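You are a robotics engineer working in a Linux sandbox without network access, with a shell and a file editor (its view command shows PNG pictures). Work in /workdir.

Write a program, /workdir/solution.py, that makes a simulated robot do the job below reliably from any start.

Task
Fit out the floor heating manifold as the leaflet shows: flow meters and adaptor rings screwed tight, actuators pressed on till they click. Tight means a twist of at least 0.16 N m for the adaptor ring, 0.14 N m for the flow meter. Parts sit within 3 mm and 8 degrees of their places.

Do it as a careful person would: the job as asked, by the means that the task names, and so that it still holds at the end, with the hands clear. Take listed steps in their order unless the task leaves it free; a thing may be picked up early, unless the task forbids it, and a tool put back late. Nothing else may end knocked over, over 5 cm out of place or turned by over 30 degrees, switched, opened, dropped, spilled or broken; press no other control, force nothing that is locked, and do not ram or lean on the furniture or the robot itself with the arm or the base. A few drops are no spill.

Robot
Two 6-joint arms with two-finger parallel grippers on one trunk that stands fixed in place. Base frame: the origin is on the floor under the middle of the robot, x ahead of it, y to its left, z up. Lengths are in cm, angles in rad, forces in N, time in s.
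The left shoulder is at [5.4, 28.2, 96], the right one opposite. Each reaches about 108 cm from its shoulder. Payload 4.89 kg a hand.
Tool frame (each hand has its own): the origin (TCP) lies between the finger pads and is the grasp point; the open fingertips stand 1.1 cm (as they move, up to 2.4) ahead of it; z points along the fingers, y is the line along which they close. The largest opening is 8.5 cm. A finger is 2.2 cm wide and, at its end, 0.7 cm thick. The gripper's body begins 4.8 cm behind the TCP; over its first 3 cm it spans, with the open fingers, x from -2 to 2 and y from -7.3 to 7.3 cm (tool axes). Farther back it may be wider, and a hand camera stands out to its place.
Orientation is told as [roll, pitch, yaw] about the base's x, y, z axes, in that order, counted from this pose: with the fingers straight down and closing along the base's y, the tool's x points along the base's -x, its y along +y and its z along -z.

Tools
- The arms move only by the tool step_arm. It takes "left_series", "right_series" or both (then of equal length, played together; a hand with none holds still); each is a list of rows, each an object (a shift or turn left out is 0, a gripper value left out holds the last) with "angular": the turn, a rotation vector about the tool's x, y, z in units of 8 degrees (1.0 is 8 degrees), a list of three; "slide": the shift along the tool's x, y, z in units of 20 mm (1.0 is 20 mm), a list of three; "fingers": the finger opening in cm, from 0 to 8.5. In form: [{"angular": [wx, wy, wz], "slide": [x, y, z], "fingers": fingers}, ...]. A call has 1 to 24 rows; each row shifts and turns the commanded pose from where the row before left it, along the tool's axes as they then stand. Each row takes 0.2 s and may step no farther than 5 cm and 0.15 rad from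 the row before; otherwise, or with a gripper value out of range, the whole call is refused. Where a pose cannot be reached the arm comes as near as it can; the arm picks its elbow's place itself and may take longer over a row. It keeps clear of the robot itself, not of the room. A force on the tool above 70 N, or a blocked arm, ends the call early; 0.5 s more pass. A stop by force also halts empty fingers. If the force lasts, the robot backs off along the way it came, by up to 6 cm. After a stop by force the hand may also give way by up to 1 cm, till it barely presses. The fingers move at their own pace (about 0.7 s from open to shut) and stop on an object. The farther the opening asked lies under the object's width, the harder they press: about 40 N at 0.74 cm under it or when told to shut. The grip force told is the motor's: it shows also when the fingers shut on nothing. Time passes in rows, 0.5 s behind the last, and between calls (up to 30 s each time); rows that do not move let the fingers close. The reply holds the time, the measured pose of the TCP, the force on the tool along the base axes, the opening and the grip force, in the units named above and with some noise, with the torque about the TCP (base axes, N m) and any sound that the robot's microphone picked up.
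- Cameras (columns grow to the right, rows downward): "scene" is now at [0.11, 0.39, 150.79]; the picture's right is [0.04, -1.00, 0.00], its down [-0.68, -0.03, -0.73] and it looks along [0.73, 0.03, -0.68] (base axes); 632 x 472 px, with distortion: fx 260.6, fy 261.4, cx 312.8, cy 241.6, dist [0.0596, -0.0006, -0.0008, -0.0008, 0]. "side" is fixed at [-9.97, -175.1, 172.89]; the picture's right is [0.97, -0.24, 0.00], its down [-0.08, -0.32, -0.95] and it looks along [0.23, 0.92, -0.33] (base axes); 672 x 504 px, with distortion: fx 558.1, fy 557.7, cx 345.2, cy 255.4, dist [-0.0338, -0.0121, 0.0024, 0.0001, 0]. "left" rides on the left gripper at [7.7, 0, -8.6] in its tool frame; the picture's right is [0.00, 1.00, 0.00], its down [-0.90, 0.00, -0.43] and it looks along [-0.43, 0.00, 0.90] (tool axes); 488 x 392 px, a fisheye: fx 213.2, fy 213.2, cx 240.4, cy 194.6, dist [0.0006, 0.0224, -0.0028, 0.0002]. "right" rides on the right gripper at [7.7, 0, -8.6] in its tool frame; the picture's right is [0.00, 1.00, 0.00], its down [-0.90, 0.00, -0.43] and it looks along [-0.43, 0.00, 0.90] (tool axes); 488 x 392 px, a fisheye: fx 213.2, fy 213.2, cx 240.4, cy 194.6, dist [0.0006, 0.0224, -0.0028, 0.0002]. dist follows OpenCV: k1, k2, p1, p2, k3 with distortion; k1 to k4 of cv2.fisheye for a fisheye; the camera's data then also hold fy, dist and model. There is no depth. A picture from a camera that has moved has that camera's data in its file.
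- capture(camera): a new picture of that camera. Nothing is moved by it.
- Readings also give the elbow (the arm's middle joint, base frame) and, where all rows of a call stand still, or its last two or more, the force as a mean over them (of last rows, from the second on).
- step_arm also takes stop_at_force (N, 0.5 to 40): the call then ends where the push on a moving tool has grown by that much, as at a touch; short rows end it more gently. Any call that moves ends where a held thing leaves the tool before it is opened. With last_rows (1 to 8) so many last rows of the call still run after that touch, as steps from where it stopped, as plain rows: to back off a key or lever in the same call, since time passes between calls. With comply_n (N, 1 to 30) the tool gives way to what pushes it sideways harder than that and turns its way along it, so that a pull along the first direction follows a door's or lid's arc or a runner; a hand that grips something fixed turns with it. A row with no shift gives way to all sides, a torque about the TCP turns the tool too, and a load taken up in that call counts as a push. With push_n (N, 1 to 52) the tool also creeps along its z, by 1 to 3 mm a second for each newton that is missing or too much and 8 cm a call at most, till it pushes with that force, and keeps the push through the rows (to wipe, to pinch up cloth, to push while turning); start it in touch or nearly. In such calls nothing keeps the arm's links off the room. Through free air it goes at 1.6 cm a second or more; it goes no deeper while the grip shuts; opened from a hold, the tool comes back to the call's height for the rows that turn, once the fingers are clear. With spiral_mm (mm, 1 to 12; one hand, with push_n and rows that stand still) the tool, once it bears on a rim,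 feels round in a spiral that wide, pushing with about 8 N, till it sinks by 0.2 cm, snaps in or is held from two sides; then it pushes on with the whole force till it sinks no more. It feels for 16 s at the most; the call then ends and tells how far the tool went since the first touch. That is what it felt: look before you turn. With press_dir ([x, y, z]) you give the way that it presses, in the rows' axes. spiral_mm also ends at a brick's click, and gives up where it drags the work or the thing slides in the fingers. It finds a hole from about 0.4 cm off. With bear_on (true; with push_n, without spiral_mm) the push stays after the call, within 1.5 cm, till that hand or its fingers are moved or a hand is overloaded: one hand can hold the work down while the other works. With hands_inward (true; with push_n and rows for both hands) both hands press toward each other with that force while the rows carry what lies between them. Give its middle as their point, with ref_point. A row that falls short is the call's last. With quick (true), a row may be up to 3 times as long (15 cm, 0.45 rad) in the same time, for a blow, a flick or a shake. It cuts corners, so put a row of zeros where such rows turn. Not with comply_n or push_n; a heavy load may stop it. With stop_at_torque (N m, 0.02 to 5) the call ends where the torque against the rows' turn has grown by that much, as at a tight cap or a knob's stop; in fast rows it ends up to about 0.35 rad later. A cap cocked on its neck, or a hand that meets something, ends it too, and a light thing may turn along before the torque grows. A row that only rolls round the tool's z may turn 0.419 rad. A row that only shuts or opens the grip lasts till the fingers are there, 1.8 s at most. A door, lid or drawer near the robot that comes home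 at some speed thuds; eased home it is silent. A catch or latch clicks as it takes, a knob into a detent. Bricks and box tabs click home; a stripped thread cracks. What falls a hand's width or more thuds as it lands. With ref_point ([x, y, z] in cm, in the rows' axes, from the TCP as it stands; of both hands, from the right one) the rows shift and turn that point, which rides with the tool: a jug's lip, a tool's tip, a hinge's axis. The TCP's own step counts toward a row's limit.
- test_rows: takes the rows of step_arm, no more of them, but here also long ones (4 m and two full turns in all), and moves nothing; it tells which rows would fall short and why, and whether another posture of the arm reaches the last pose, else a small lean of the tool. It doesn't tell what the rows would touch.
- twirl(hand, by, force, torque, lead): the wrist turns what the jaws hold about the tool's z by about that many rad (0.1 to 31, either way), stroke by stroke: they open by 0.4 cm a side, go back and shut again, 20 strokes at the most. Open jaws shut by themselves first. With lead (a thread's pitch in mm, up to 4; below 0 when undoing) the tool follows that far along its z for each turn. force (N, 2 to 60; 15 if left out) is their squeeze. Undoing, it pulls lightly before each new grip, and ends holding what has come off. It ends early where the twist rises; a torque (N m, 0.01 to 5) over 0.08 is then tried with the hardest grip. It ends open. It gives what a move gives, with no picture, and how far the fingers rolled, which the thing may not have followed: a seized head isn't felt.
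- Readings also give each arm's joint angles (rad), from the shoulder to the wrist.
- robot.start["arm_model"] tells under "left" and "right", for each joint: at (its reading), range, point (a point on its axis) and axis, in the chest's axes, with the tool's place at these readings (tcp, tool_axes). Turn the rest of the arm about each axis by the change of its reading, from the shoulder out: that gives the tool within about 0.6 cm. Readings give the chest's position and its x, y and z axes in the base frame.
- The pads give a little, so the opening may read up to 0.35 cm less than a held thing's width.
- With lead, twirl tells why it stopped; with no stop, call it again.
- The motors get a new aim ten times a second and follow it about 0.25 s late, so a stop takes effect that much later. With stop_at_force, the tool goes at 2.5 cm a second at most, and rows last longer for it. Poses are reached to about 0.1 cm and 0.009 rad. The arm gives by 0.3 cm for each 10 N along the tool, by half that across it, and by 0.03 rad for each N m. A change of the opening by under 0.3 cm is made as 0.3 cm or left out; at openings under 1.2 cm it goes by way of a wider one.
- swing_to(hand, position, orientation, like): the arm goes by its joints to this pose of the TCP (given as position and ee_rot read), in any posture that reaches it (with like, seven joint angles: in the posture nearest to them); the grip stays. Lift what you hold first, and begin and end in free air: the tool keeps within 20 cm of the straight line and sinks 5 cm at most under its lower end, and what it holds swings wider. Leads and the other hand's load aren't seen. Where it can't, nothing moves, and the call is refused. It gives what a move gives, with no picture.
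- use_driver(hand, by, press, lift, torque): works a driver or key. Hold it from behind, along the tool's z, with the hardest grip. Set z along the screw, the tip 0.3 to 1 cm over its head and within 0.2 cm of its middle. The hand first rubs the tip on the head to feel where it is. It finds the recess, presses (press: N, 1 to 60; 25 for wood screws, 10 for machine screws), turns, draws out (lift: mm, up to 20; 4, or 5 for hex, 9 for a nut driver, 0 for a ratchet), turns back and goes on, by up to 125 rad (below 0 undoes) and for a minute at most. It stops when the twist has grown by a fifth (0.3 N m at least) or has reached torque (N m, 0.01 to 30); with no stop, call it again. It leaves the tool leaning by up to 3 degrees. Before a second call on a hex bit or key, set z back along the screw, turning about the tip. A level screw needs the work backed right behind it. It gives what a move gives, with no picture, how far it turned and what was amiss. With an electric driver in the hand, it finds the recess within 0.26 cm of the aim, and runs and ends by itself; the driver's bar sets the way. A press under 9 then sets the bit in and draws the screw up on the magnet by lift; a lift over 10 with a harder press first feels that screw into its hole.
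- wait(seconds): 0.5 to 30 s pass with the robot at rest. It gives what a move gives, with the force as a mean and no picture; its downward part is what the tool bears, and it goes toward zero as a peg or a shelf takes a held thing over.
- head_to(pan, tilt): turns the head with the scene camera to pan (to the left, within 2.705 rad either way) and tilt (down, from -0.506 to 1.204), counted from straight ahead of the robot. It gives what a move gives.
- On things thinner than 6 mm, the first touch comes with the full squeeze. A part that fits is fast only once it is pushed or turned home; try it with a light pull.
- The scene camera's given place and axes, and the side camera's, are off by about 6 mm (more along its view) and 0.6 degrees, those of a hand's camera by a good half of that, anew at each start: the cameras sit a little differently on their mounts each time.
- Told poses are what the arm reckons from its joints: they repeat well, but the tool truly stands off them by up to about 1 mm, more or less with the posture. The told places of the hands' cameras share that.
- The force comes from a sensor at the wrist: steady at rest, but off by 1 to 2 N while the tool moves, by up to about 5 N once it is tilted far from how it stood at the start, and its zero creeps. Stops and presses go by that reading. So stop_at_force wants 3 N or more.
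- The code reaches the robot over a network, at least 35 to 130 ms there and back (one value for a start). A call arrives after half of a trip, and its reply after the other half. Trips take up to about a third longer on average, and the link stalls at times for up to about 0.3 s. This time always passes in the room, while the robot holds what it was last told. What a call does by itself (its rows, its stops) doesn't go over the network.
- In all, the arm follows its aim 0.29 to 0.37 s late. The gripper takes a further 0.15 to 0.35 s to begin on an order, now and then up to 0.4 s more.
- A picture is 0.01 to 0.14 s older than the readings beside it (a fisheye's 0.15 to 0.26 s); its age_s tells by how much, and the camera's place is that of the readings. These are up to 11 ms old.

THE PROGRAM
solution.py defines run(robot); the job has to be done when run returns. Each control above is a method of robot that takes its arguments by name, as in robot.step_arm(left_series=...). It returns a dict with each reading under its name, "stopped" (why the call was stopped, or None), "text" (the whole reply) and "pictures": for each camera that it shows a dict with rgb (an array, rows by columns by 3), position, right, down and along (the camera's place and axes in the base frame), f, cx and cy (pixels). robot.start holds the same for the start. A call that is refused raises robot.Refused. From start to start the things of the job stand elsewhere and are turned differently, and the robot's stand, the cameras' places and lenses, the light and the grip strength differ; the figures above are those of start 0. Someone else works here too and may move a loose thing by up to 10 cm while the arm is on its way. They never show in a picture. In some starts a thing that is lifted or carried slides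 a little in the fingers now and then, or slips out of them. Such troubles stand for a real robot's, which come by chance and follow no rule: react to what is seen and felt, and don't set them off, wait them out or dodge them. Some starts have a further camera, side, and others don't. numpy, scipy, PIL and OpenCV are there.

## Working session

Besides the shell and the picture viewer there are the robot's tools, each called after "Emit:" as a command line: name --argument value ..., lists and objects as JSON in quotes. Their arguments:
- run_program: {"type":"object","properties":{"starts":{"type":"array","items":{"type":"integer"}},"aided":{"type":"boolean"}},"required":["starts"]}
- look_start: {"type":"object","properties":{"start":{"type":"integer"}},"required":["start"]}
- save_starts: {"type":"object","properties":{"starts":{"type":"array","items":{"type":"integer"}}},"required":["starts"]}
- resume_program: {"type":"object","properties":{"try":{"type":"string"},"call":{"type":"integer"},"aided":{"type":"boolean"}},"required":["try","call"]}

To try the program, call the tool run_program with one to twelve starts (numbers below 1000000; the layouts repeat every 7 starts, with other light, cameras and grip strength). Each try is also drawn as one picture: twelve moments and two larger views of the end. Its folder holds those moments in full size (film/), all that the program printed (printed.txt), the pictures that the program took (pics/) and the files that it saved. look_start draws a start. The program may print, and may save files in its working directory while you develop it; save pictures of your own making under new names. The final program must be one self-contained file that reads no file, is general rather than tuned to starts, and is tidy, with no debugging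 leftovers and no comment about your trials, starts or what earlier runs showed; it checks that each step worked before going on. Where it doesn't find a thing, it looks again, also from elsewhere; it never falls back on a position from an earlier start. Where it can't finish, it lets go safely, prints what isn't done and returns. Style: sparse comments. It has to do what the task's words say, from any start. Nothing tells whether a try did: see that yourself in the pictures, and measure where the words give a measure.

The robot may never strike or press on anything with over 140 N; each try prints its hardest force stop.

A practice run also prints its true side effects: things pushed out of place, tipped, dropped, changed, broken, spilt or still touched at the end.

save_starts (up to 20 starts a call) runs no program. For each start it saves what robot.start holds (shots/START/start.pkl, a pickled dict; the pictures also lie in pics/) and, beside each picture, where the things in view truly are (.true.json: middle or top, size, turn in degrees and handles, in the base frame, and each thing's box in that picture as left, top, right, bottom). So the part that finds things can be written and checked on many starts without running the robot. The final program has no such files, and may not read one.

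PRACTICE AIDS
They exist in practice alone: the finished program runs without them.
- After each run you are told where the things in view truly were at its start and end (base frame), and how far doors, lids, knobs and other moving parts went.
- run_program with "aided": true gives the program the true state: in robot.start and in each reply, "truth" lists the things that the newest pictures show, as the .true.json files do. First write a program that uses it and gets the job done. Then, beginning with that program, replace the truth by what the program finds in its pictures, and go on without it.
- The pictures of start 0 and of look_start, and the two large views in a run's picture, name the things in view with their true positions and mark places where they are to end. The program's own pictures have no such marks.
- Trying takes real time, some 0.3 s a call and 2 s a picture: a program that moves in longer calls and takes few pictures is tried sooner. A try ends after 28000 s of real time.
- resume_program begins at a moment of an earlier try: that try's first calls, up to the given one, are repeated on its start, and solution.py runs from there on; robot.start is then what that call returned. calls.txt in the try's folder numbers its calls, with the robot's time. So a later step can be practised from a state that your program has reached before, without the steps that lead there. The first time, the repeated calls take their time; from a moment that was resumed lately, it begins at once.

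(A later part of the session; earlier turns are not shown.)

View /tmp/all.png

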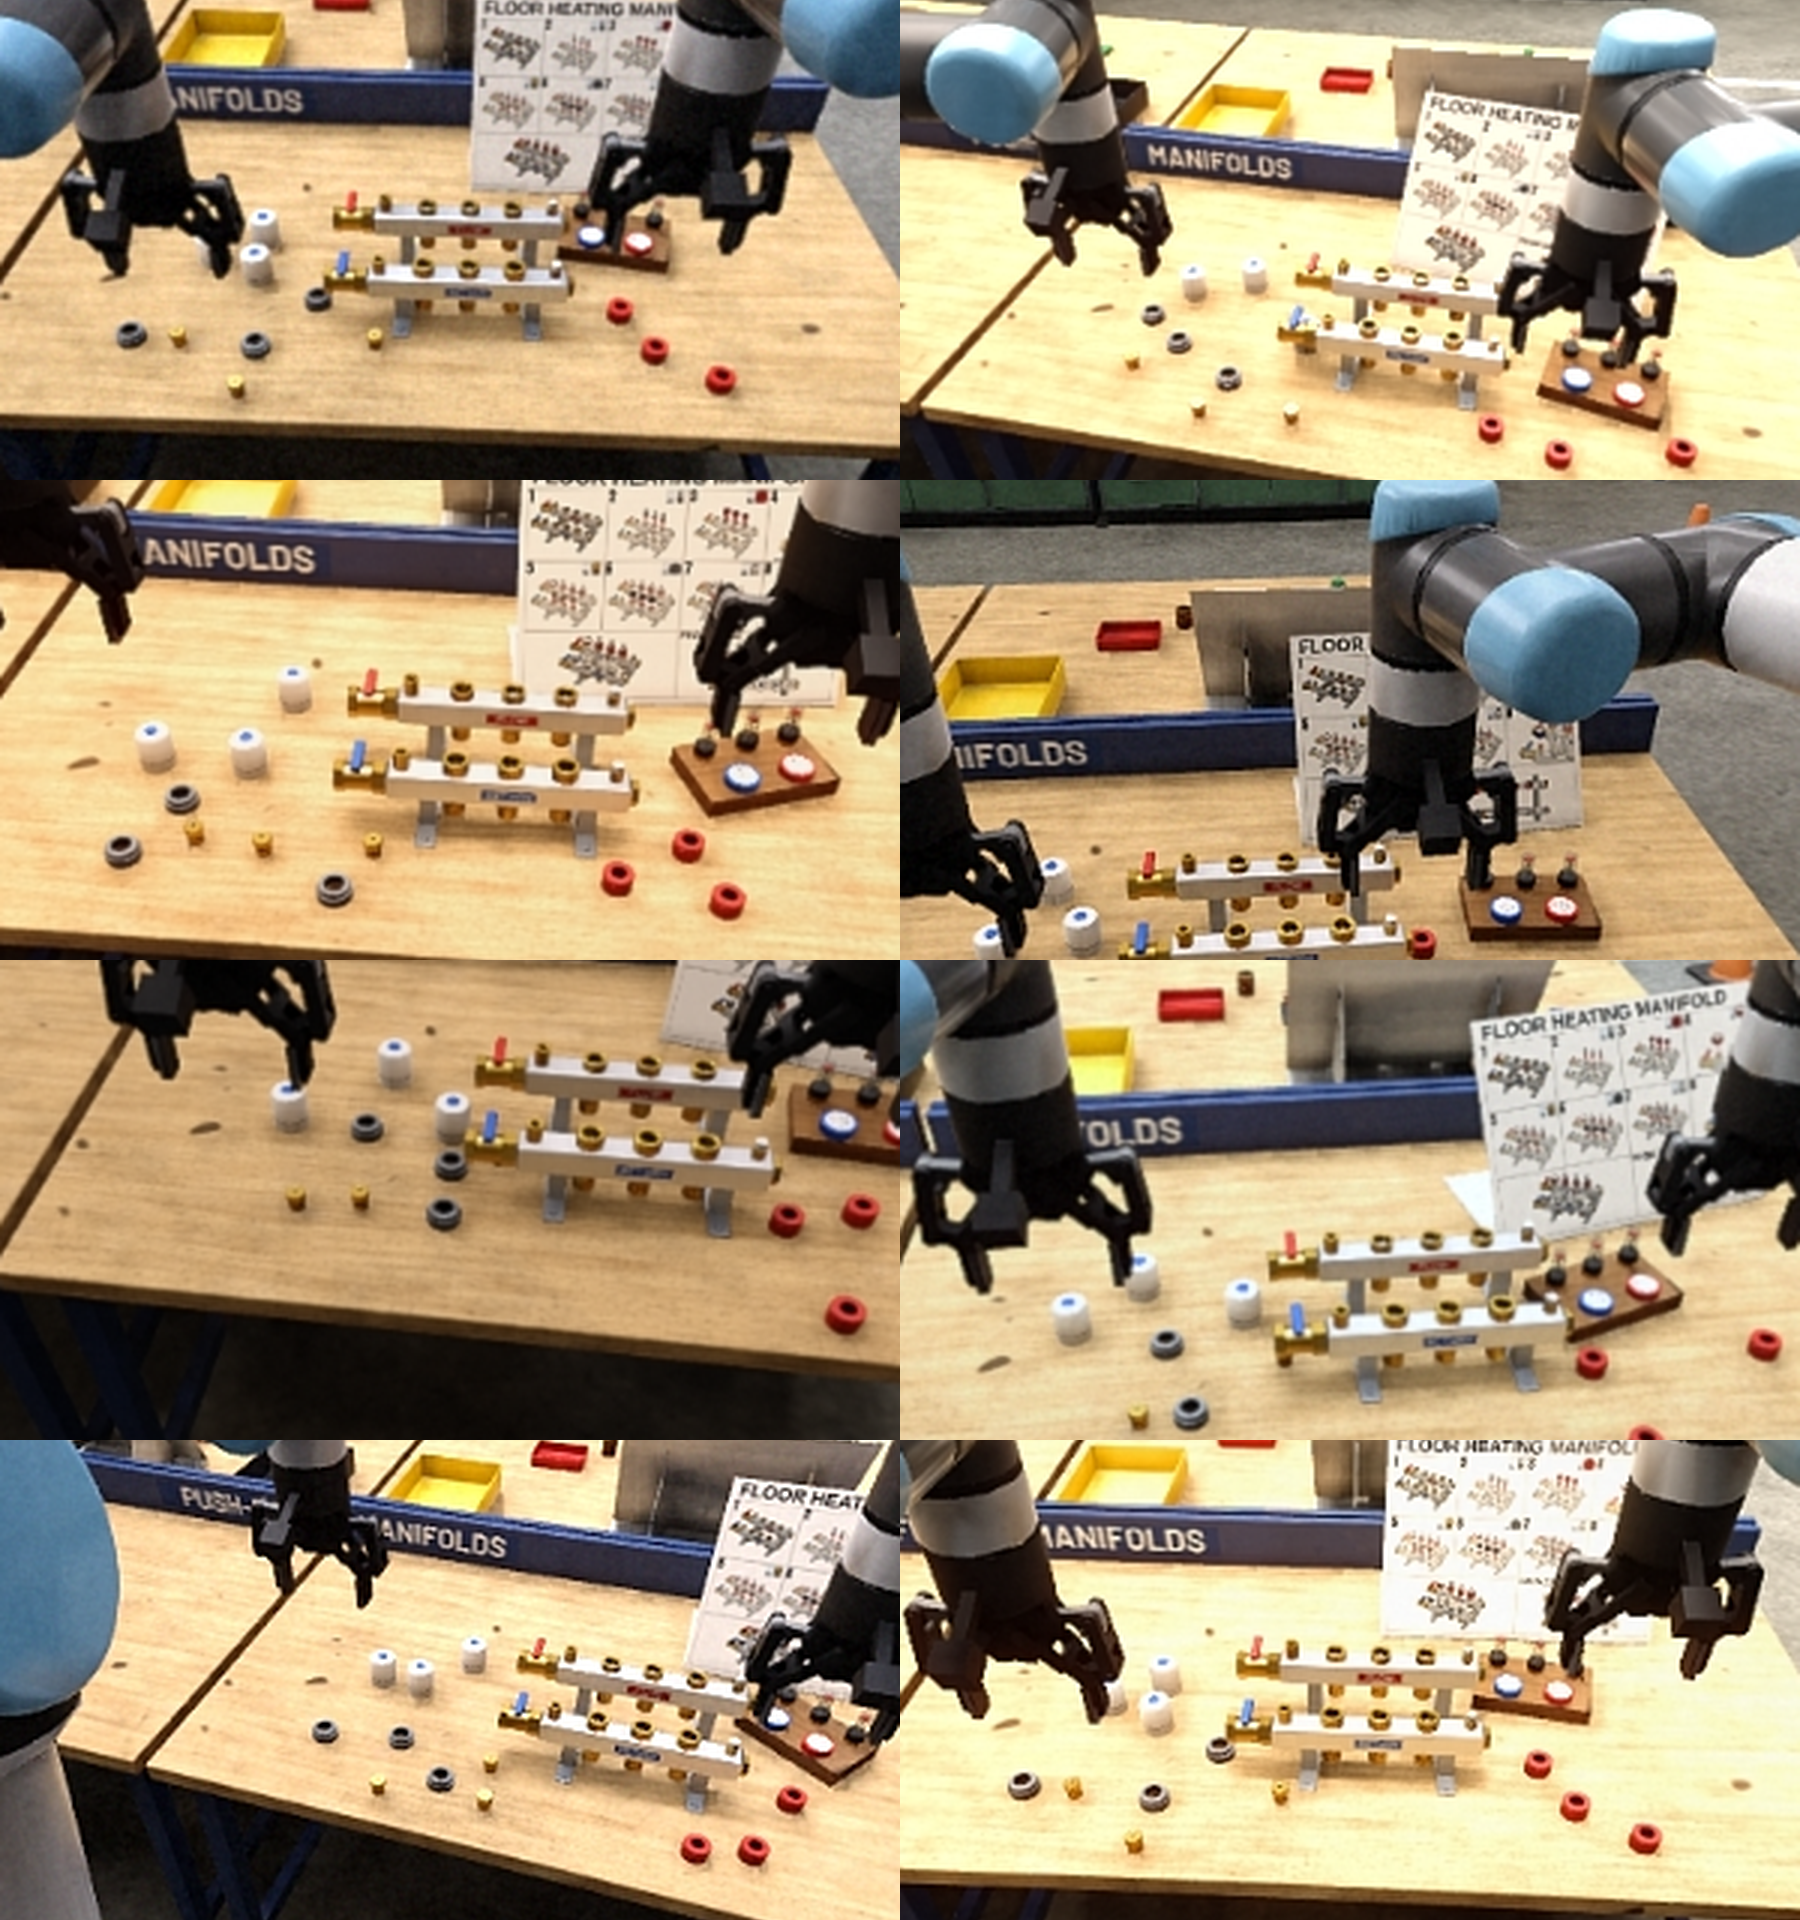

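```bash
mkdir -p /workdir/dev; cd /workdir/dev; cat > base.py <<'EOF'
import numpy as np, cv2, pickle
from scipy.spatial.transform import Rotation as Rot

R0 = np.diag([-1.0, 1.0, -1.0])
def rot_of(rpy):
    return Rot.from_euler('xyz', rpy).as_matrix() @ R0
def rpy_of(R):
    return Rot.from_matrix(R @ R0).as_euler('xyz')

def project(cam, P):
    P = np.asarray(P, float)
    M = np.array([cam['right'], cam['down'], cam['along']])
    q = (P - cam['position']) @ M.T
    d = cam['dist']
    if cam['model'] == 'fisheye':
        r = np.hypot(q[..., 0], q[..., 1]) + 1e-12
        t = np.arctan2(r, q[..., 2]); t2 = t*t
        s = t*(1+t2*(d[0]+t2*(d[1]+t2*(d[2]+t2*d[3]))))/r
        x, y = q[..., 0]*s, q[..., 1]*s
    else:
        a, b = q[..., 0]/q[..., 2], q[..., 1]/q[..., 2]
        r2 = a*a+b*b
        k = 1+r2*(d[0]+r2*(d[1]+r2*d[4]))
        x = a*k+2*d[2]*a*b+d[3]*(r2+2*a*a)
        y = b*k+d[2]*(r2+2*b*b)+2*d[3]*a*b
    return np.stack([cam['f']*x+cam['cx'], cam['fy']*y+cam['cy']], -1)

def rays(cam, uv):
    uv = np.asarray(uv, float)
    x = (uv[..., 0]-cam['cx'])/cam['f']; y = (uv[..., 1]-cam['cy'])/cam['fy']
    d = cam['dist']
    if cam['model'] == 'fisheye':
        r = np.hypot(x, y)+1e-12; t = r.copy()
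        for _ in range(12):
            t2 = t*t
            t = r/(1+t2*(d[0]+t2*(d[1]+t2*(d[2]+t2*d[3]))))
        q = np.stack([x/r*np.sin(t), y/r*np.sin(t), np.cos(t)], -1)
    else:
        a, b = x, y
        for _ in range(20):
            r2 = a*a+b*b
            k = 1+r2*(d[0]+r2*(d[1]+r2*d[4]))
            a, b = (x-2*d[2]*a*b-d[3]*(r2+2*a*a))/k, (y-d[2]*(r2+2*b*b)-2*d[3]*a*b)/k
        q = np.stack([a, b, np.ones_like(a)], -1); q = q/np.linalg.norm(q, axis=-1, keepdims=True)
    return q @ np.array([cam['right'], cam['down'], cam['along']])

def on_plane(cam, uv, z):
    d = rays(cam, uv)
    return cam['position'] + d*((z-cam['position'][2])/d[..., 2])[..., None]

def triang(obs):
    A = np.zeros((3,3)); b = np.zeros(3)
    for cam, uv in obs:
        d = rays(cam, uv); M = np.eye(3)-np.outer(d,d); A += M; b += M@cam['position']
    return np.linalg.solve(A,b)
EOF
python3 -c "
from base import *
from PIL import Image
s=pickle.load(open('../shots/0/start.pkl','rb'))['pictures']
Image.fromarray(s['side']['rgb']).crop((400,220,660,420)).resize((1560,1200),Image.LANCZOS).save('/tmp/a.png')
for uv in [(328,176),(390,176)]: print(on_plane(s['scene'],uv,74))
print(on_plane(s['scene'],(170+430/3,140+208/3),84),on_plane(s['scene'],(170+425/3,140+268/3),84))
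for i in range(14):
    s=pickle.load(open(f'../shots/{i}/start.pkl','rb'))
    print(i,s['left_position'],s['right_position'],s['chest position'],s['head pan, tilt'],[(k,p['rgb'].shape[:2],p['f'],p['model']) for k,p in s['pictures'].items()], s['pictures']['scene']['position'])
"
```

```text
[138.93278449  -2.45027627  74.        ]
[140.15961217 -38.57026724  74.        ]
[91.98025052  4.19601837 84.        ] [78.66920891  4.29116544 84.        ]
0 [54.68, 26.5, 103.58] [53.12, -17.78, 109.28] [-0.02, -0.0, 95.99] [0.044, 0.75] [('scene', (472, 632), 260.6, 'radial'), ('right', (392, 488), 213.2, 'fisheye'), ('left', (392, 488), 213.2, 'fisheye'), ('side', (504, 672), 558.1, 'radial')] [1.1000e-01 3.9000e-01 1.5079e+02]
1 [57.39, 39.12, 106.59] [55.44, -8.53, 104.81] [-0.01, -0.02, 96.01] [0.227, 0.67] [('scene', (472, 632), 246.9, 'radial'), ('right', (392, 488), 213.2, 'fisheye'), ('left', (392, 488), 213.2, 'fisheye'), ('side', (504, 672), 381.1, 'radial')] [  0.23   2.04 151.5 ]
2 [58.01, 33.18, 112.51] [52.56, -19.52, 111.35] [-0.0, 0.01, 96.01] [0.087, 0.726] [('scene', (472, 632), 317.4, 'radial'), ('right', (392, 488), 213.2, 'fisheye'), ('left', (392, 488), 213.2, 'fisheye'), ('side', (504, 672), 353.8, 'radial')] [  0.2    0.78 151.  ]
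3 [51.01, 23.28, 108.64] [55.01, -10.84, 109.21] [0.01, 0.0, 95.98] [-0.07, 0.572] [('scene', (472, 632), 305.3, 'radial'), ('right', (392, 488), 213.2, 'fisheye'), ('left', (392, 488), 213.2, 'fisheye'), ('side', (504, 672), 536.8, 'radial')] [  0.79  -0.65 152.41]
4 [51.62, 21.82, 109.55] [52.97, -18.36, 109.39] [0.01, -0.01, 96.01] [0.131, 0.841] [('scene', (472, 632), 316.8, 'radial'), ('right', (392, 488), 213.2, 'fisheye'), ('left', (392, 488), 213.2, 'fisheye'), ('side', (504, 672), 376.3, 'radial')] [ -0.42   1.08 150.02]
5 [54.38, 13.56, 110.78] [58.54, -38.28, 106.98] [0.02, -0.01, 96.0] [-0.08, 0.66] [('scene', (472, 632), 322.1, 'radial'), ('right', (392, 488), 213.2, 'fisheye'), ('left', (392, 488), 213.2, 'fisheye'), ('side', (504, 672), 562.0, 'radial')] [  0.56  -0.73 151.53]
6 [64.71, 36.42, 105.98] [58.29, -14.8, 105.81] [-0.01, 0.02, 96.0] [0.319, 0.752] [('scene', (472, 632), 245.9, 'radial'), ('right', (392, 488), 213.2, 'fisheye'), ('left', (392, 488), 213.2, 'fisheye'), ('side', (504, 672), 403.9, 'radial')] [ -0.33   2.73 150.78]
7 [49.57, 26.21, 108.77] [55.53, -20.79, 110.34] [-0.01, 0.01, 95.99] [0.052, 0.745] [('scene', (472, 632), 273.7, 'radial'), ('right', (392, 488), 213.2, 'fisheye'), ('left', (392, 488), 213.2, 'fisheye'), ('side', (504, 672), 544.6, 'radial')] [1.2000e-01 4.5000e-01 1.5083e+02]
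8 [61.12, 38.55, 113.03] [55.34, -9.32, 104.12] [0.0, 0.0, 96.02] [0.063, 0.744] [('scene', (472, 632), 238.0, 'radial'), ('right', (392, 488), 213.2, 'fisheye'), ('left', (392, 488), 213.2, 'fisheye'), ('side', (504, 672), 670.7, 'radial')] [1.4000e-01 5.4000e-01 1.5086e+02]
9 [54.22, 31.5, 108.42] [53.71, -15.87, 110.52] [-0.01, 0.01, 96.0] [0.075, 0.719] [('scene', (472, 632), 325.1, 'radial'), ('right', (392, 488), 213.2, 'fisheye'), ('left', (392, 488), 213.2, 'fisheye'), ('side', (504, 672), 479.9, 'radial')] [  0.23   0.66 151.06]
10 [53.74, 26.53, 104.54] [58.74, -18.08, 109.04] [0.02, 0.01, 96.01] [0.014, 0.74] [('scene', (472, 632), 269.3, 'radial'), ('right', (392, 488), 213.2, 'fisheye'), ('left', (392, 488), 213.2, 'fisheye'), ('side', (504, 672), 395.6, 'radial')] [1.7000e-01 1.3000e-01 1.5088e+02]
11 [62.68, 31.36, 110.41] [67.12, -33.46, 104.11] [0.01, -0.01, 95.99] [-0.108, 0.621] [('scene', (472, 632), 282.0, 'radial'), ('right', (392, 488), 213.2, 'fisheye'), ('left', (392, 488), 213.2, 'fisheye'), ('side', (504, 672), 613.6, 'radial')] [  0.6   -0.99 151.95]
12 [61.5, 19.51, 110.81] [65.17, -36.37, 112.36] [-0.0, 0.01, 96.01] [-0.166, 0.773] [('scene', (472, 632), 323.2, 'radial'), ('right', (392, 488), 213.2, 'fisheye'), ('left', (392, 488), 213.2, 'fisheye'), ('side', (504, 672), 628.2, 'radial')] [-1.1000e-01 -1.4100e+00  1.5059e+02]
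13 [51.81, 36.83, 112.73] [54.02, -14.96, 105.69] [-0.0, -0.02, 96.0] [0.251, 0.834] [('scene', (472, 632), 324.0, 'radial'), ('right', (392, 488), 213.2, 'fisheye'), ('left', (392, 488), 213.2, 'fisheye'), ('side', (504, 672), 670.7, 'radial')] [ -0.57   2.06 150.07]
```

View /tmp/a.png

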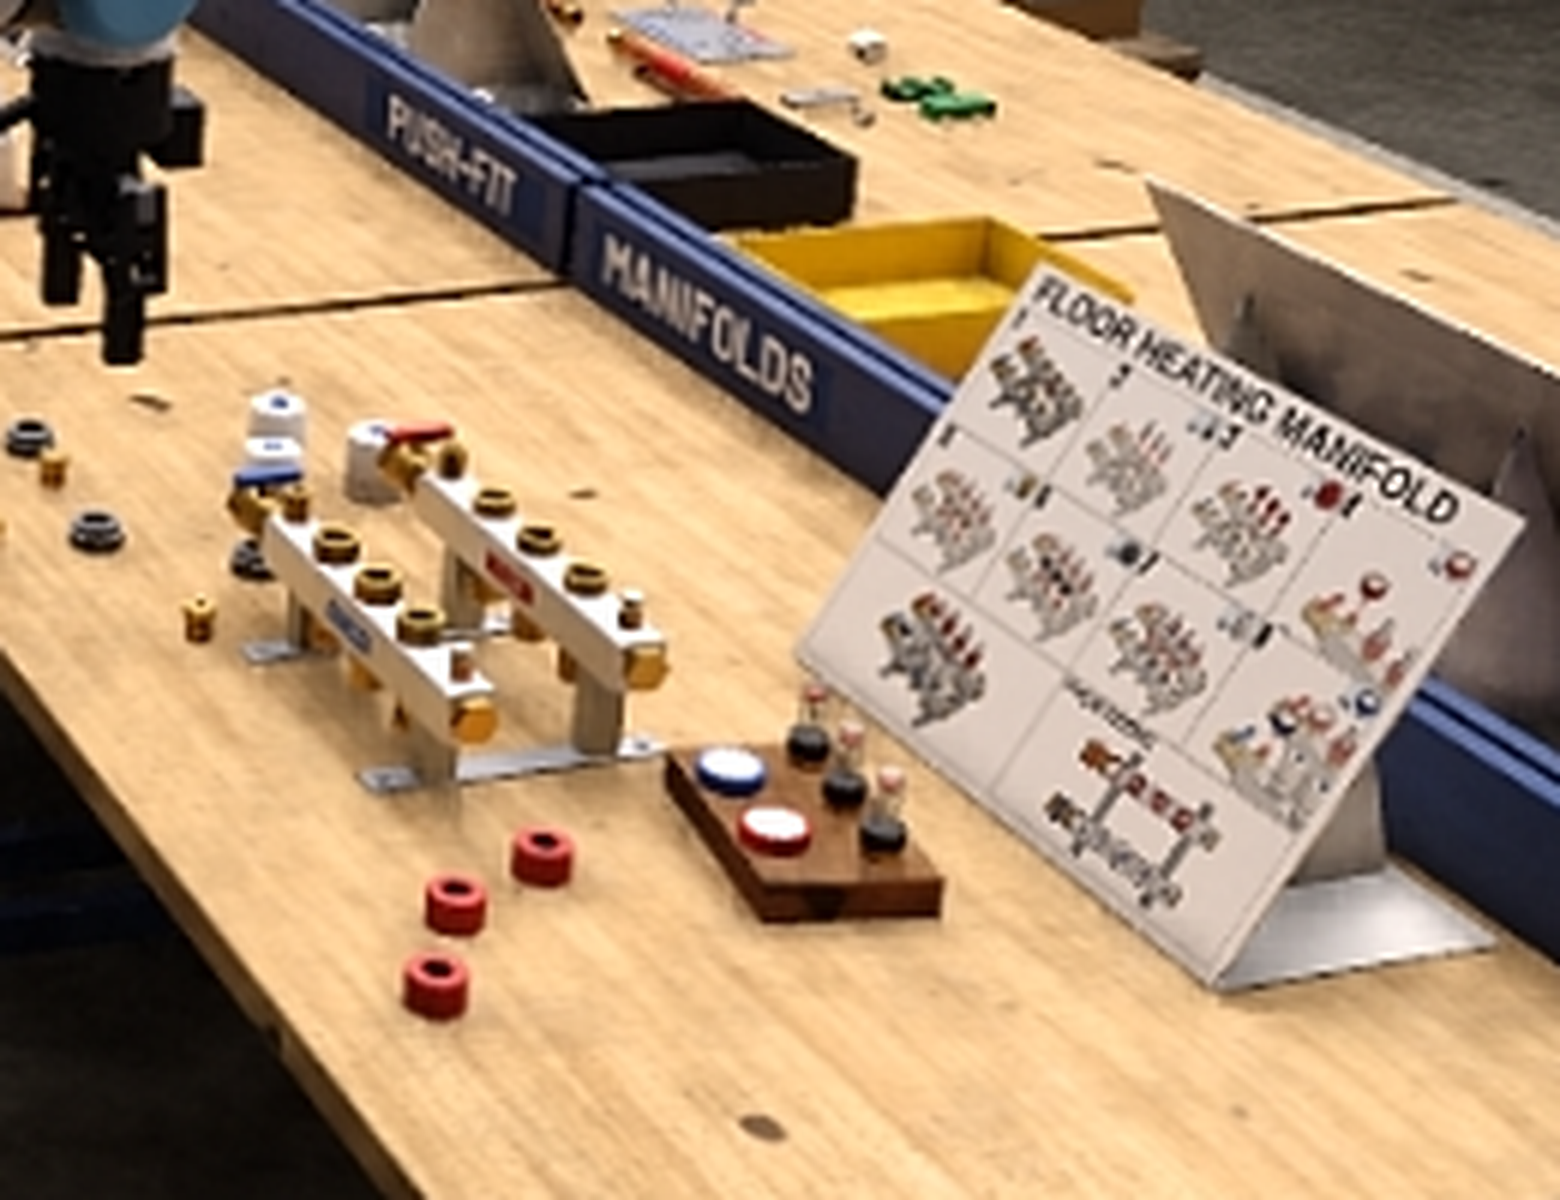

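```bash
cd /workdir/dev; python3 -c "
from base import *
s=pickle.load(open('../shots/0/start.pkl','rb'))['pictures']
sd=lambda u,v:(400+u/6-.5,220+v/6-.5)
print('bl',on_plane(s['side'],sd(795,655),74),'br',on_plane(s['side'],sd(1212,990),74))
print('tl',triang([(s['side'],sd(1035,258)),(s['scene'],(329,139))]))
print('bl',triang([(s['side'],sd(795,655)),(s['scene'],(170+472/3,140+190/3))]))
"
cat > mv.py <<'EOF'

class Arm:
    def __init__(self, robot, side):
        self.r, self.side = robot, side
        self.take(robot.start)
        self.p, self.R = self.mp.copy(), self.mR.copy()
    def take(self, rep):
        s = self.side
        self.rep = rep
        self.mp = np.array(rep[s+'_position'], float); self.mR = rot_of(rep[s+'_ee_rot'])
        self.F = np.array(rep[s+'_contact_force']); self.T = np.array(rep[s+'_wrist_torque'])
        self.gap = rep[s+'_finger_gap']; self.q = np.array(rep[s+'_joint angles'])
        return rep
    def rows_to(self, p0, Ra, p, R, step=4.0, astep=0.14, nmin=1):
        rv = Rot.from_matrix(Ra.T @ R).as_rotvec()
        n = int(max(nmin, np.ceil(np.linalg.norm(p-p0)/step), np.ceil(np.linalg.norm(rv)/astep)))
        rows = []
        for i in range(n):
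            Ri = Ra @ Rot.from_rotvec(rv*i/n).as_matrix()
            rows.append({'slide': (Ri.T @ (p-p0)/n/2).tolist(), 'angular': (rv/n/np.radians(8)).tolist()})
        return rows
    def run(self, rows, **kw):
        for i in range(0, len(rows), 24):
            rep = self.take(self.r.step_arm(**{self.side+'_series': rows[i:i+24]}, **kw))
            if rep['stopped']: break
        return rep
    def go(self, p, R=None, fingers=None, step=4.0, **kw):
        R = self.mR if R is None else R
        rows = self.rows_to(self.mp, self.mR, np.array(p, float), R, step)
        if fingers is not None: rows[0]['fingers'] = fingers
        return self.run(rows, **kw)
    def look(self):
        rep = self.take(self.r.capture(camera=self.side))
        return rep['pictures'][self.side]
EOF
cat > ex1.py <<'EOF'
def run(robot):
    R = Arm(robot,'right'); L = Arm(robot,'left')
    out = []
    L.go([55,45,110])
    def shot(p, rpy):
        rep = R.go(p, rot_of(rpy))
        print(p, rpy, '\n', rep['text'], list(rep.get('pictures',{})))
        rep = robot.wait(seconds=0.5)
        print('WAIT', rep['text'])
        rep = robot.capture(camera='right')
        print('CAP', rep['text'], list(rep))
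        out.append(rep)
    shot([85,-18,105],[0,-0.4,0])
    shot([98,-18,98],[0,-0.4,0])
    for y in (-8,-18,-28):
        for (x,z) in ((106,99),(101,92)):
            shot([x,y,z],[0,-0.4,0])
    pickle.dump(out, open('ex1.pkl','wb'))
EOF
cat base.py mv.py ex1.py > ../solution.py
```

```text
bl [109.93236493  -0.27555937  74.        ] br [109.80928747 -42.38456115  74.        ]
tl [123.04652346  -1.83175243 101.48195802]
bl [108.8181689   -2.131401    75.29205817]
```

```bash
cd /workdir/dev; cat > ex1.py <<'EOF'
def run(robot):
    R = Arm(robot,'right'); L = Arm(robot,'left')
    out = []
    L.go([55,45,110])
    def shot(p, rpy, verbose=False):
        rep = R.go(p, rot_of(rpy))
        print(p, rpy, R.mp, rep['stopped'])
        if verbose: print(rep['text'], list(rep.get('pictures',{})))
        rep = robot.wait(seconds=0.5)
        if verbose: print('WAIT', rep['text'])
        rep = robot.capture(camera='right')
        if verbose: print('CAP', rep['text'], list(rep))
        R.take(rep) if 'right_position' in rep else None
        out.append(rep)
    shot([85,-18,105],[0,-0.65,0],True)
    shot([103,-21,98],[0,-0.65,0])
    for z in (99,89):
        for y in (-8,-17,-27,-36)[::(1 if z==99 else -1)]:
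            x = 109+(z-75)*0.53-7.5
            shot([x,y,z],[0,-0.65,0])
    shot([95,-8,105],[0,-0.3,0])
    shot([88,-3,98],[0,0,0])
    pickle.dump(out, open('ex1.pkl','wb'))
EOF
cat base.py mv.py ex1.py > ../solution.py
```

```text
(no output)
```

Emit:
run_program --starts '[0]' --aided true

```text
start 0: the program ran to its end; ended at 33 s after 37 calls; force stops 0; side effects: none; picture: runs/002_start0/film.png
truly, at the start (base frame, cm): valve insert middle [72.6, 37.0, 75.5], turned -69.0 degrees; locking collar middle [80.4, -22.7, 75.1], turned -83.0 degrees; valve insert middle [64.1, 27.3, 75.5], turned -83.0 degrees; locking collar middle [73.1, -26.3, 75.1], turned -100.0 degrees; valve insert middle [73.1, 10.7, 75.5], turned -54.0 degrees; locking collar middle [68.3, -33.7, 75.1], turned -51.0 degrees; red thermometer middle [92.7, -26.7, 76.2], turned -101.0 degrees; blue thermometer middle [94.0, -19.9, 76.2], turned -101.0 degrees; adaptor ring middle [73.2, 43.7, 74.9], turned -122.0 degrees; zone actuator middle [94.7, 29.6, 76.6], turned -71.0 degrees; flow meter middle [99.8, -18.9, 78.8], turned -101.0 degrees; adaptor ring middle [72.0, 26.7, 74.9], turned -103.0 degrees; zone actuator middle [90.1, 36.6, 76.6], turned -111.0 degrees; flow meter middle [98.8, -24.3, 78.8], turned -101.0 degrees; adaptor ring middle [81.3, 19.7, 74.9], turned -63.0 degrees; zone actuator middle [86.3, 29.2, 76.6], turned -91.0 degrees
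truly, at the end (base frame, cm): valve insert middle [72.6, 37.0, 75.5], turned -69.0 degrees; locking collar middle [80.4, -22.7, 75.1], turned -83.0 degrees; valve insert middle [64.1, 27.3, 75.5], turned -83.0 degrees; locking collar middle [73.1, -26.3, 75.1], turned -100.0 degrees; valve insert middle [73.1, 10.7, 75.5], turned -54.0 degrees; locking collar middle [68.3, -33.7, 75.1], turned -51.0 degrees; red thermometer middle [92.7, -26.7, 76.2], turned -101.0 degrees; blue thermometer middle [94.0, -19.9, 76.2], turned -101.0 degrees; adaptor ring middle [73.2, 43.7, 74.9], turned -122.0 degrees; zone actuator middle [94.7, 29.6, 76.6], turned -71.0 degrees; flow meter middle [99.8, -18.9, 78.8], turned -101.0 degrees; adaptor ring middle [72.0, 26.7, 74.9], turned -103.0 degrees; zone actuator middle [90.1, 36.6, 76.6], turned -111.0 degrees; flow meter middle [98.8, -24.3, 78.8], turned -101.0 degrees; adaptor ring middle [81.3, 19.7, 74.9], turned -63.0 degrees; zone actuator middle [86.3, 29.2, 76.6], turned -91.0 degrees
[85, -18, 105] [0, -0.65, 0] [ 85.03 -17.91 105.08] None
t: 4.1
left_position: [54.92, 45.02, 110.02]
left_ee_rot: [0.002, -0.002, 0.0]
left_contact_force: [0.0, -0.3, -0.1]
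left_wrist_torque: [0.06, 0.01, -0.01]
left_finger_gap: 8.52
left_grip_force: 0.1
left_joint angles: [-0.337, -0.044, 0.0, 1.723, 1.681, 1.573, -0.339]
left_elbow: [4.5, 40.71, 138.5]
right_position: [85.03, -17.91, 105.08]
right_ee_rot: [-0.002, -0.644, 0.005]
right_contact_force: [0.6, -0.3, -1.5]
right_wrist_torque: [0.04, -0.02, 0.0]
right_finger_gap: 8.52
right_grip_force: 0.0
right_joint angles: [0.161, 0.562, 0.0, 1.36, 2.56, 1.665, 0.124]
right_elbow: [28.3, -37.71, 131.99]
right joints allow a turn about the tool's z of: [2.793, -3.142]
chest position: [-0.03, 0.01, 95.99]
chest axes: [[1.0, 0.0001, 0.0001], [-0.0001, 1.0, -0.0001], [-0.0001, 0.0001, 1.0]]
head pan, tilt: [0.044, 0.75] []
WAIT t: 5.2
left_position: [54.94, 44.99, 110.01]
left_ee_rot: [0.002, 0.0, -0.002]
left_contact_force: [0.3, -0.6, -0.1]
left_mean force: [0.31, -0.42, -0.16]
left_wrist_torque: [0.1, 0.05, -0.01]
left_finger_gap: 8.52
left_grip_force: 0.0
left_joint angles: [-0.337, -0.042, 0.0, 1.723, 1.681, 1.571, -0.339]
left_elbow: [4.5, 40.71, 138.5]
right_position: [85.02, -17.92, 105.02]
right_ee_rot: [-0.002, -0.648, 0.004]
right_contact_force: [0.5, -0.5, -1.0]
right_mean force: [0.43, -0.45, -1.13]
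right_wrist_torque: [0.08, 0.02, 0.01]
right_finger_gap: 8.52
right_grip_force: 0.0
right_joint angles: [0.162, 0.562, 0.0, 1.363, 2.567, 1.669, 0.126]
right_elbow: [28.31, -37.7, 131.92]
chest position: [-0.02, -0.0, 95.99]
chest axes: [[1.0, 0.0, 0.0], [0.0, 1.0, 0.0], [0.0, 0.0, 1.0]]
head pan, tilt: [0.044, 0.75]
CAP taken ['stopped', 'text', 'taken', 'truth', 'pictures']
[103, -21, 98] [0, -0.65, 0] [102.96 -21.06  98.13] None
[114.22, -8, 99] [0, -0.65, 0] [106.42 -17.03  98.33] None
[114.22, -17, 99] [0, -0.65, 0] [106.44 -17.02  98.36] None
[114.22, -27, 99] [0, -0.65, 0] [106.57 -17.44  98.39] None
[114.22, -36, 99] [0, -0.65, 0] [107.21 -19.57  98.42] None
[108.92, -36, 89] [0, -0.65, 0] [108.88 -35.93  89.07] None
[108.92, -27, 89] [0, -0.65, 0] [108.96 -27.07  89.  ] None
[108.92, -17, 89] [0, -0.65, 0] [108.84 -22.32  89.  ] None
[108.92, -8, 89] [0, -0.65, 0] [108.64 -21.22  89.  ] None
[95, -8, 105] [0, -0.3, 0] [ 98.08 -11.26 101.18] None
[88, -3, 98] [0, 0, 0] [ 95.37  -9.26 100.28] None
```

```bash
cd /workdir; ls runs/002_start0 runs/002_start0/pics; cat runs/002_start0/calls.txt | cut -c1-200 | head -50; cd dev; python3 -c "
from base import *
from PIL import Image
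o=pickle.load(open('../runs/002_start0/ex1.pkl','rb'))
W=Image.new('RGB',(488*4,392*3))
for i,r in enumerate(o): W.paste(Image.fromarray(r['pictures']['right']['rgb']),((i%4)*488,(i//4)*392))
W.save('/tmp/a.png')
print(o[0]['taken']); print(o[-1]['truth'])
"
```

```text
runs/002_start0:
calls.txt
ex1.pkl
film
film.png
pics
printed.txt
solution.py

runs/002_start0/pics:
000_left.json
000_left.png
000_right.json
000_right.png
000_scene.json
000_scene.png
000_side.json
000_side.png
005_right.json
005_right.png
008_right.json
008_right.png
012_right.json
012_right.png
015_right.json
015_right.png
018_right.json
018_right.png
022_right.json
022_right.png
025_right.json
025_right.png
029_right.json
029_right.png
032_right.json
032_right.png
036_right.json
036_right.png
039_right.json
039_right.png
043_right.json
043_right.png
1 1.7 s step_arm
2 4.1 s step_arm
3 5.2 s wait
4 5.3 s capture
5 6.9 s step_arm
6 8.0 s wait
7 8.0 s capture
8 9.2 s step_arm
9 10.3 s wait
10 10.3 s capture
11 11.2 s step_arm
12 12.2 s wait
13 12.3 s capture
14 13.2 s step_arm
15 14.2 s wait
16 14.3 s capture
17 15.1 s step_arm
18 16.2 s wait
19 16.3 s capture
20 18.8 s step_arm
21 19.9 s wait
22 19.9 s capture
23 22.1 s step_arm
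24 23.1 s wait
25 23.2 s capture
26 24.6 s step_arm
27 25.6 s wait
28 25.7 s capture
29 26.6 s step_arm
30 27.6 s wait
31 27.7 s capture
32 29.7 s step_arm
33 30.7 s wait
34 30.8 s capture
35 31.8 s step_arm
36 32.9 s wait
37 33.0 s capture

[{'name': 'valve insert', 'centre': [72.6, 37.0, 75.5], 'size': [2.1, 2.1, 3.0], 'yaw': -69.0, 'tilt': 0, 'foot_top_z': [74.0, 77.0]}, {'name': 'locking collar', 'centre': [80.4, -22.7, 75.1], 'size': [3.3, 3.3, 2.2], 'yaw': -83.0, 'tilt': 0, 'foot_top_z': [74.0, 76.2]}, {'name': 'valve insert', 'centre': [64.1, 27.3, 75.5], 'size': [2.1, 2.1, 3.0], 'yaw': -83.0, 'tilt': 0, 'foot_top_z': [74.0, 77.0]}, {'name': 'locking collar', 'centre': [73.1, -26.3, 75.1], 'size': [3.3, 3.3, 2.2], 'yaw': -100.0, 'tilt': 0, 'foot_top_z': [74.0, 76.2]}, {'name': 'valve insert', 'centre': [73.1, 10.7, 75.5], 'size': [2.1, 2.1, 3.0], 'yaw': -54.0, 'tilt': 0, 'foot_top_z': [74.0, 77.0]}, {'name': 'locking collar', 'centre': [68.3, -33.7, 75.1], 'size': [3.3, 3.3, 2.2], 'yaw': -51.0, 'tilt': 0, 'foot_top_z': [74.0, 76.2]}, {'name': 'red thermometer', 'centre': [92.7, -26.7, 76.2], 'size': [3.9, 3.9, 3.3], 'yaw': -101.0, 'tilt': 0, 'foot_top_z': [74.6, 77.9]}, {'name': 'blue thermometer', 'centre': [94.0, -19.9, 76.2], 'size': [3.9, 3.9, 3.3], 'yaw': -101.0, 'tilt': 0, 'foot_top_z': [74.6, 77.9]}, {'name': 'adaptor ring', 'centre': [73.2, 43.7, 74.9], 'size': [3.8, 3.8, 1.9], 'yaw': -122.0, 'tilt': 0, 'foot_top_z': [74.0, 75.9]}, {'name': 'zone actuator', 'centre': [94.7, 29.6, 76.6], 'size': [4.2, 4.2, 5.2], 'yaw': -71.0, 'tilt': 0, 'foot_top_z': [74.0, 79.2]}, {'name': 'flow meter', 'centre': [99.8, -18.9, 78.8], 'size': [2.5, 2.5, 6.4], 'yaw': -101.0, 'tilt': 0, 'foot_top_z': [75.6, 82.0]}, {'name': 'adaptor ring', 'centre': [72.0, 26.7, 74.9], 'size':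 [3.8, 3.8, 1.9], 'yaw': -103.0, 'tilt': 0, 'foot_top_z': [74.0, 75.9]}, {'name': 'zone actuator', 'centre': [90.1, 36.6, 76.6], 'size': [4.2, 4.2, 5.2], 'yaw': -111.0, 'tilt': 0, 'foot_top_z': [74.0, 79.2]}, {'name': 'flow meter', 'centre': [98.8, -24.3, 78.8], 'size': [2.5, 2.5, 6.4], 'yaw': -101.0, 'tilt': 0, 'foot_top_z': [75.6, 82.0]}, {'name': 'adaptor ring', 'centre': [81.3, 19.7, 74.9], 'size': [3.8, 3.8, 1.9], 'yaw': -63.0, 'tilt': 0, 'foot_top_z': [74.0, 75.9]}, {'name': 'zone actuator', 'centre': [86.3, 29.2, 76.6], 'size': [4.2, 4.2, 5.2], 'yaw': -91.0, 'tilt': 0, 'foot_top_z': [74.0, 79.2]}]
```

View /tmp/a.png

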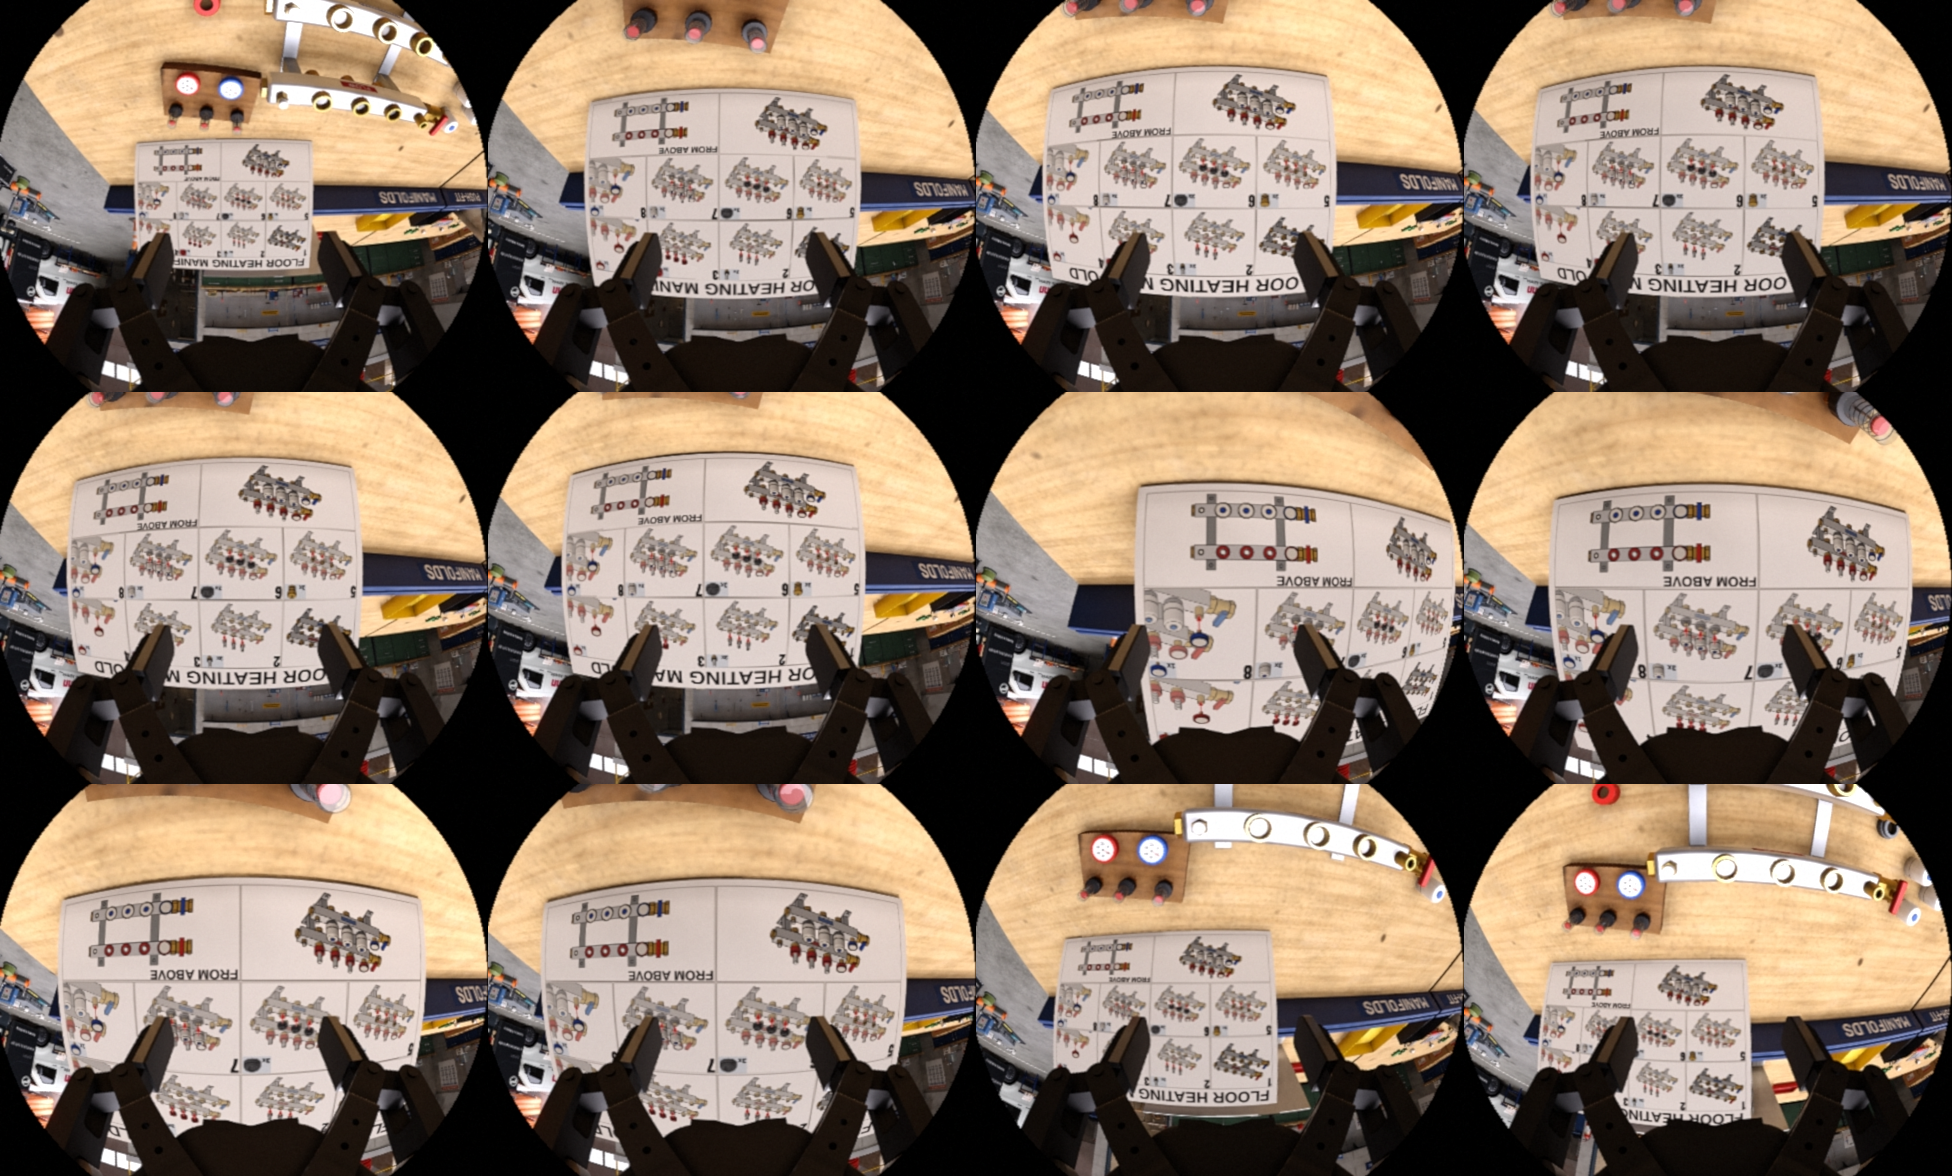

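View /workdir/runs/002_start0/film.png

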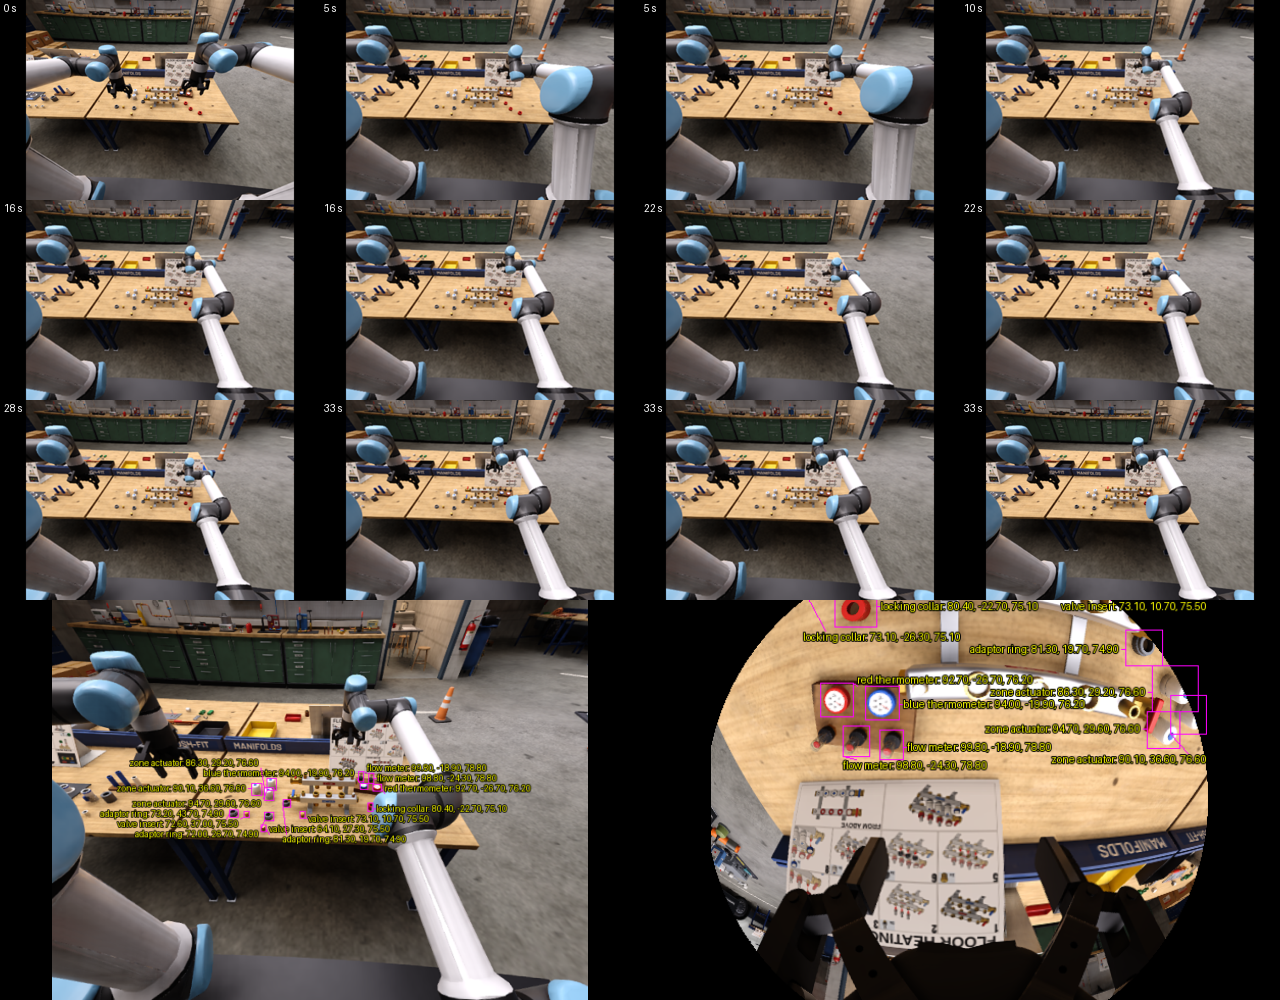

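```bash
cd /workdir/dev; python3 -c "
from base import *
from PIL import Image
o=pickle.load(open('../runs/002_start0/ex1.pkl','rb'))
cams=[r['pictures']['right'] for r in o]
O=np.array([123.2,1,102.]); ex=np.array([0,-1.,0]); ey=np.array([-14,0,-27.]); ey/=np.linalg.norm(ey)
S=36
u,v=np.meshgrid(np.arange(46*S)/S,np.arange(33*S)/S)
P=O+u[...,None]*ex+v[...,None]*ey
for i in (3,7,9):
    uv=project(cams[i],P).astype(np.float32)
    Image.fromarray(cv2.remap(cams[i]['rgb'],uv[...,0],uv[...,1],cv2.INTER_CUBIC)).save(f'/tmp/l{i}.png')
"
```

```text
(no output)
```

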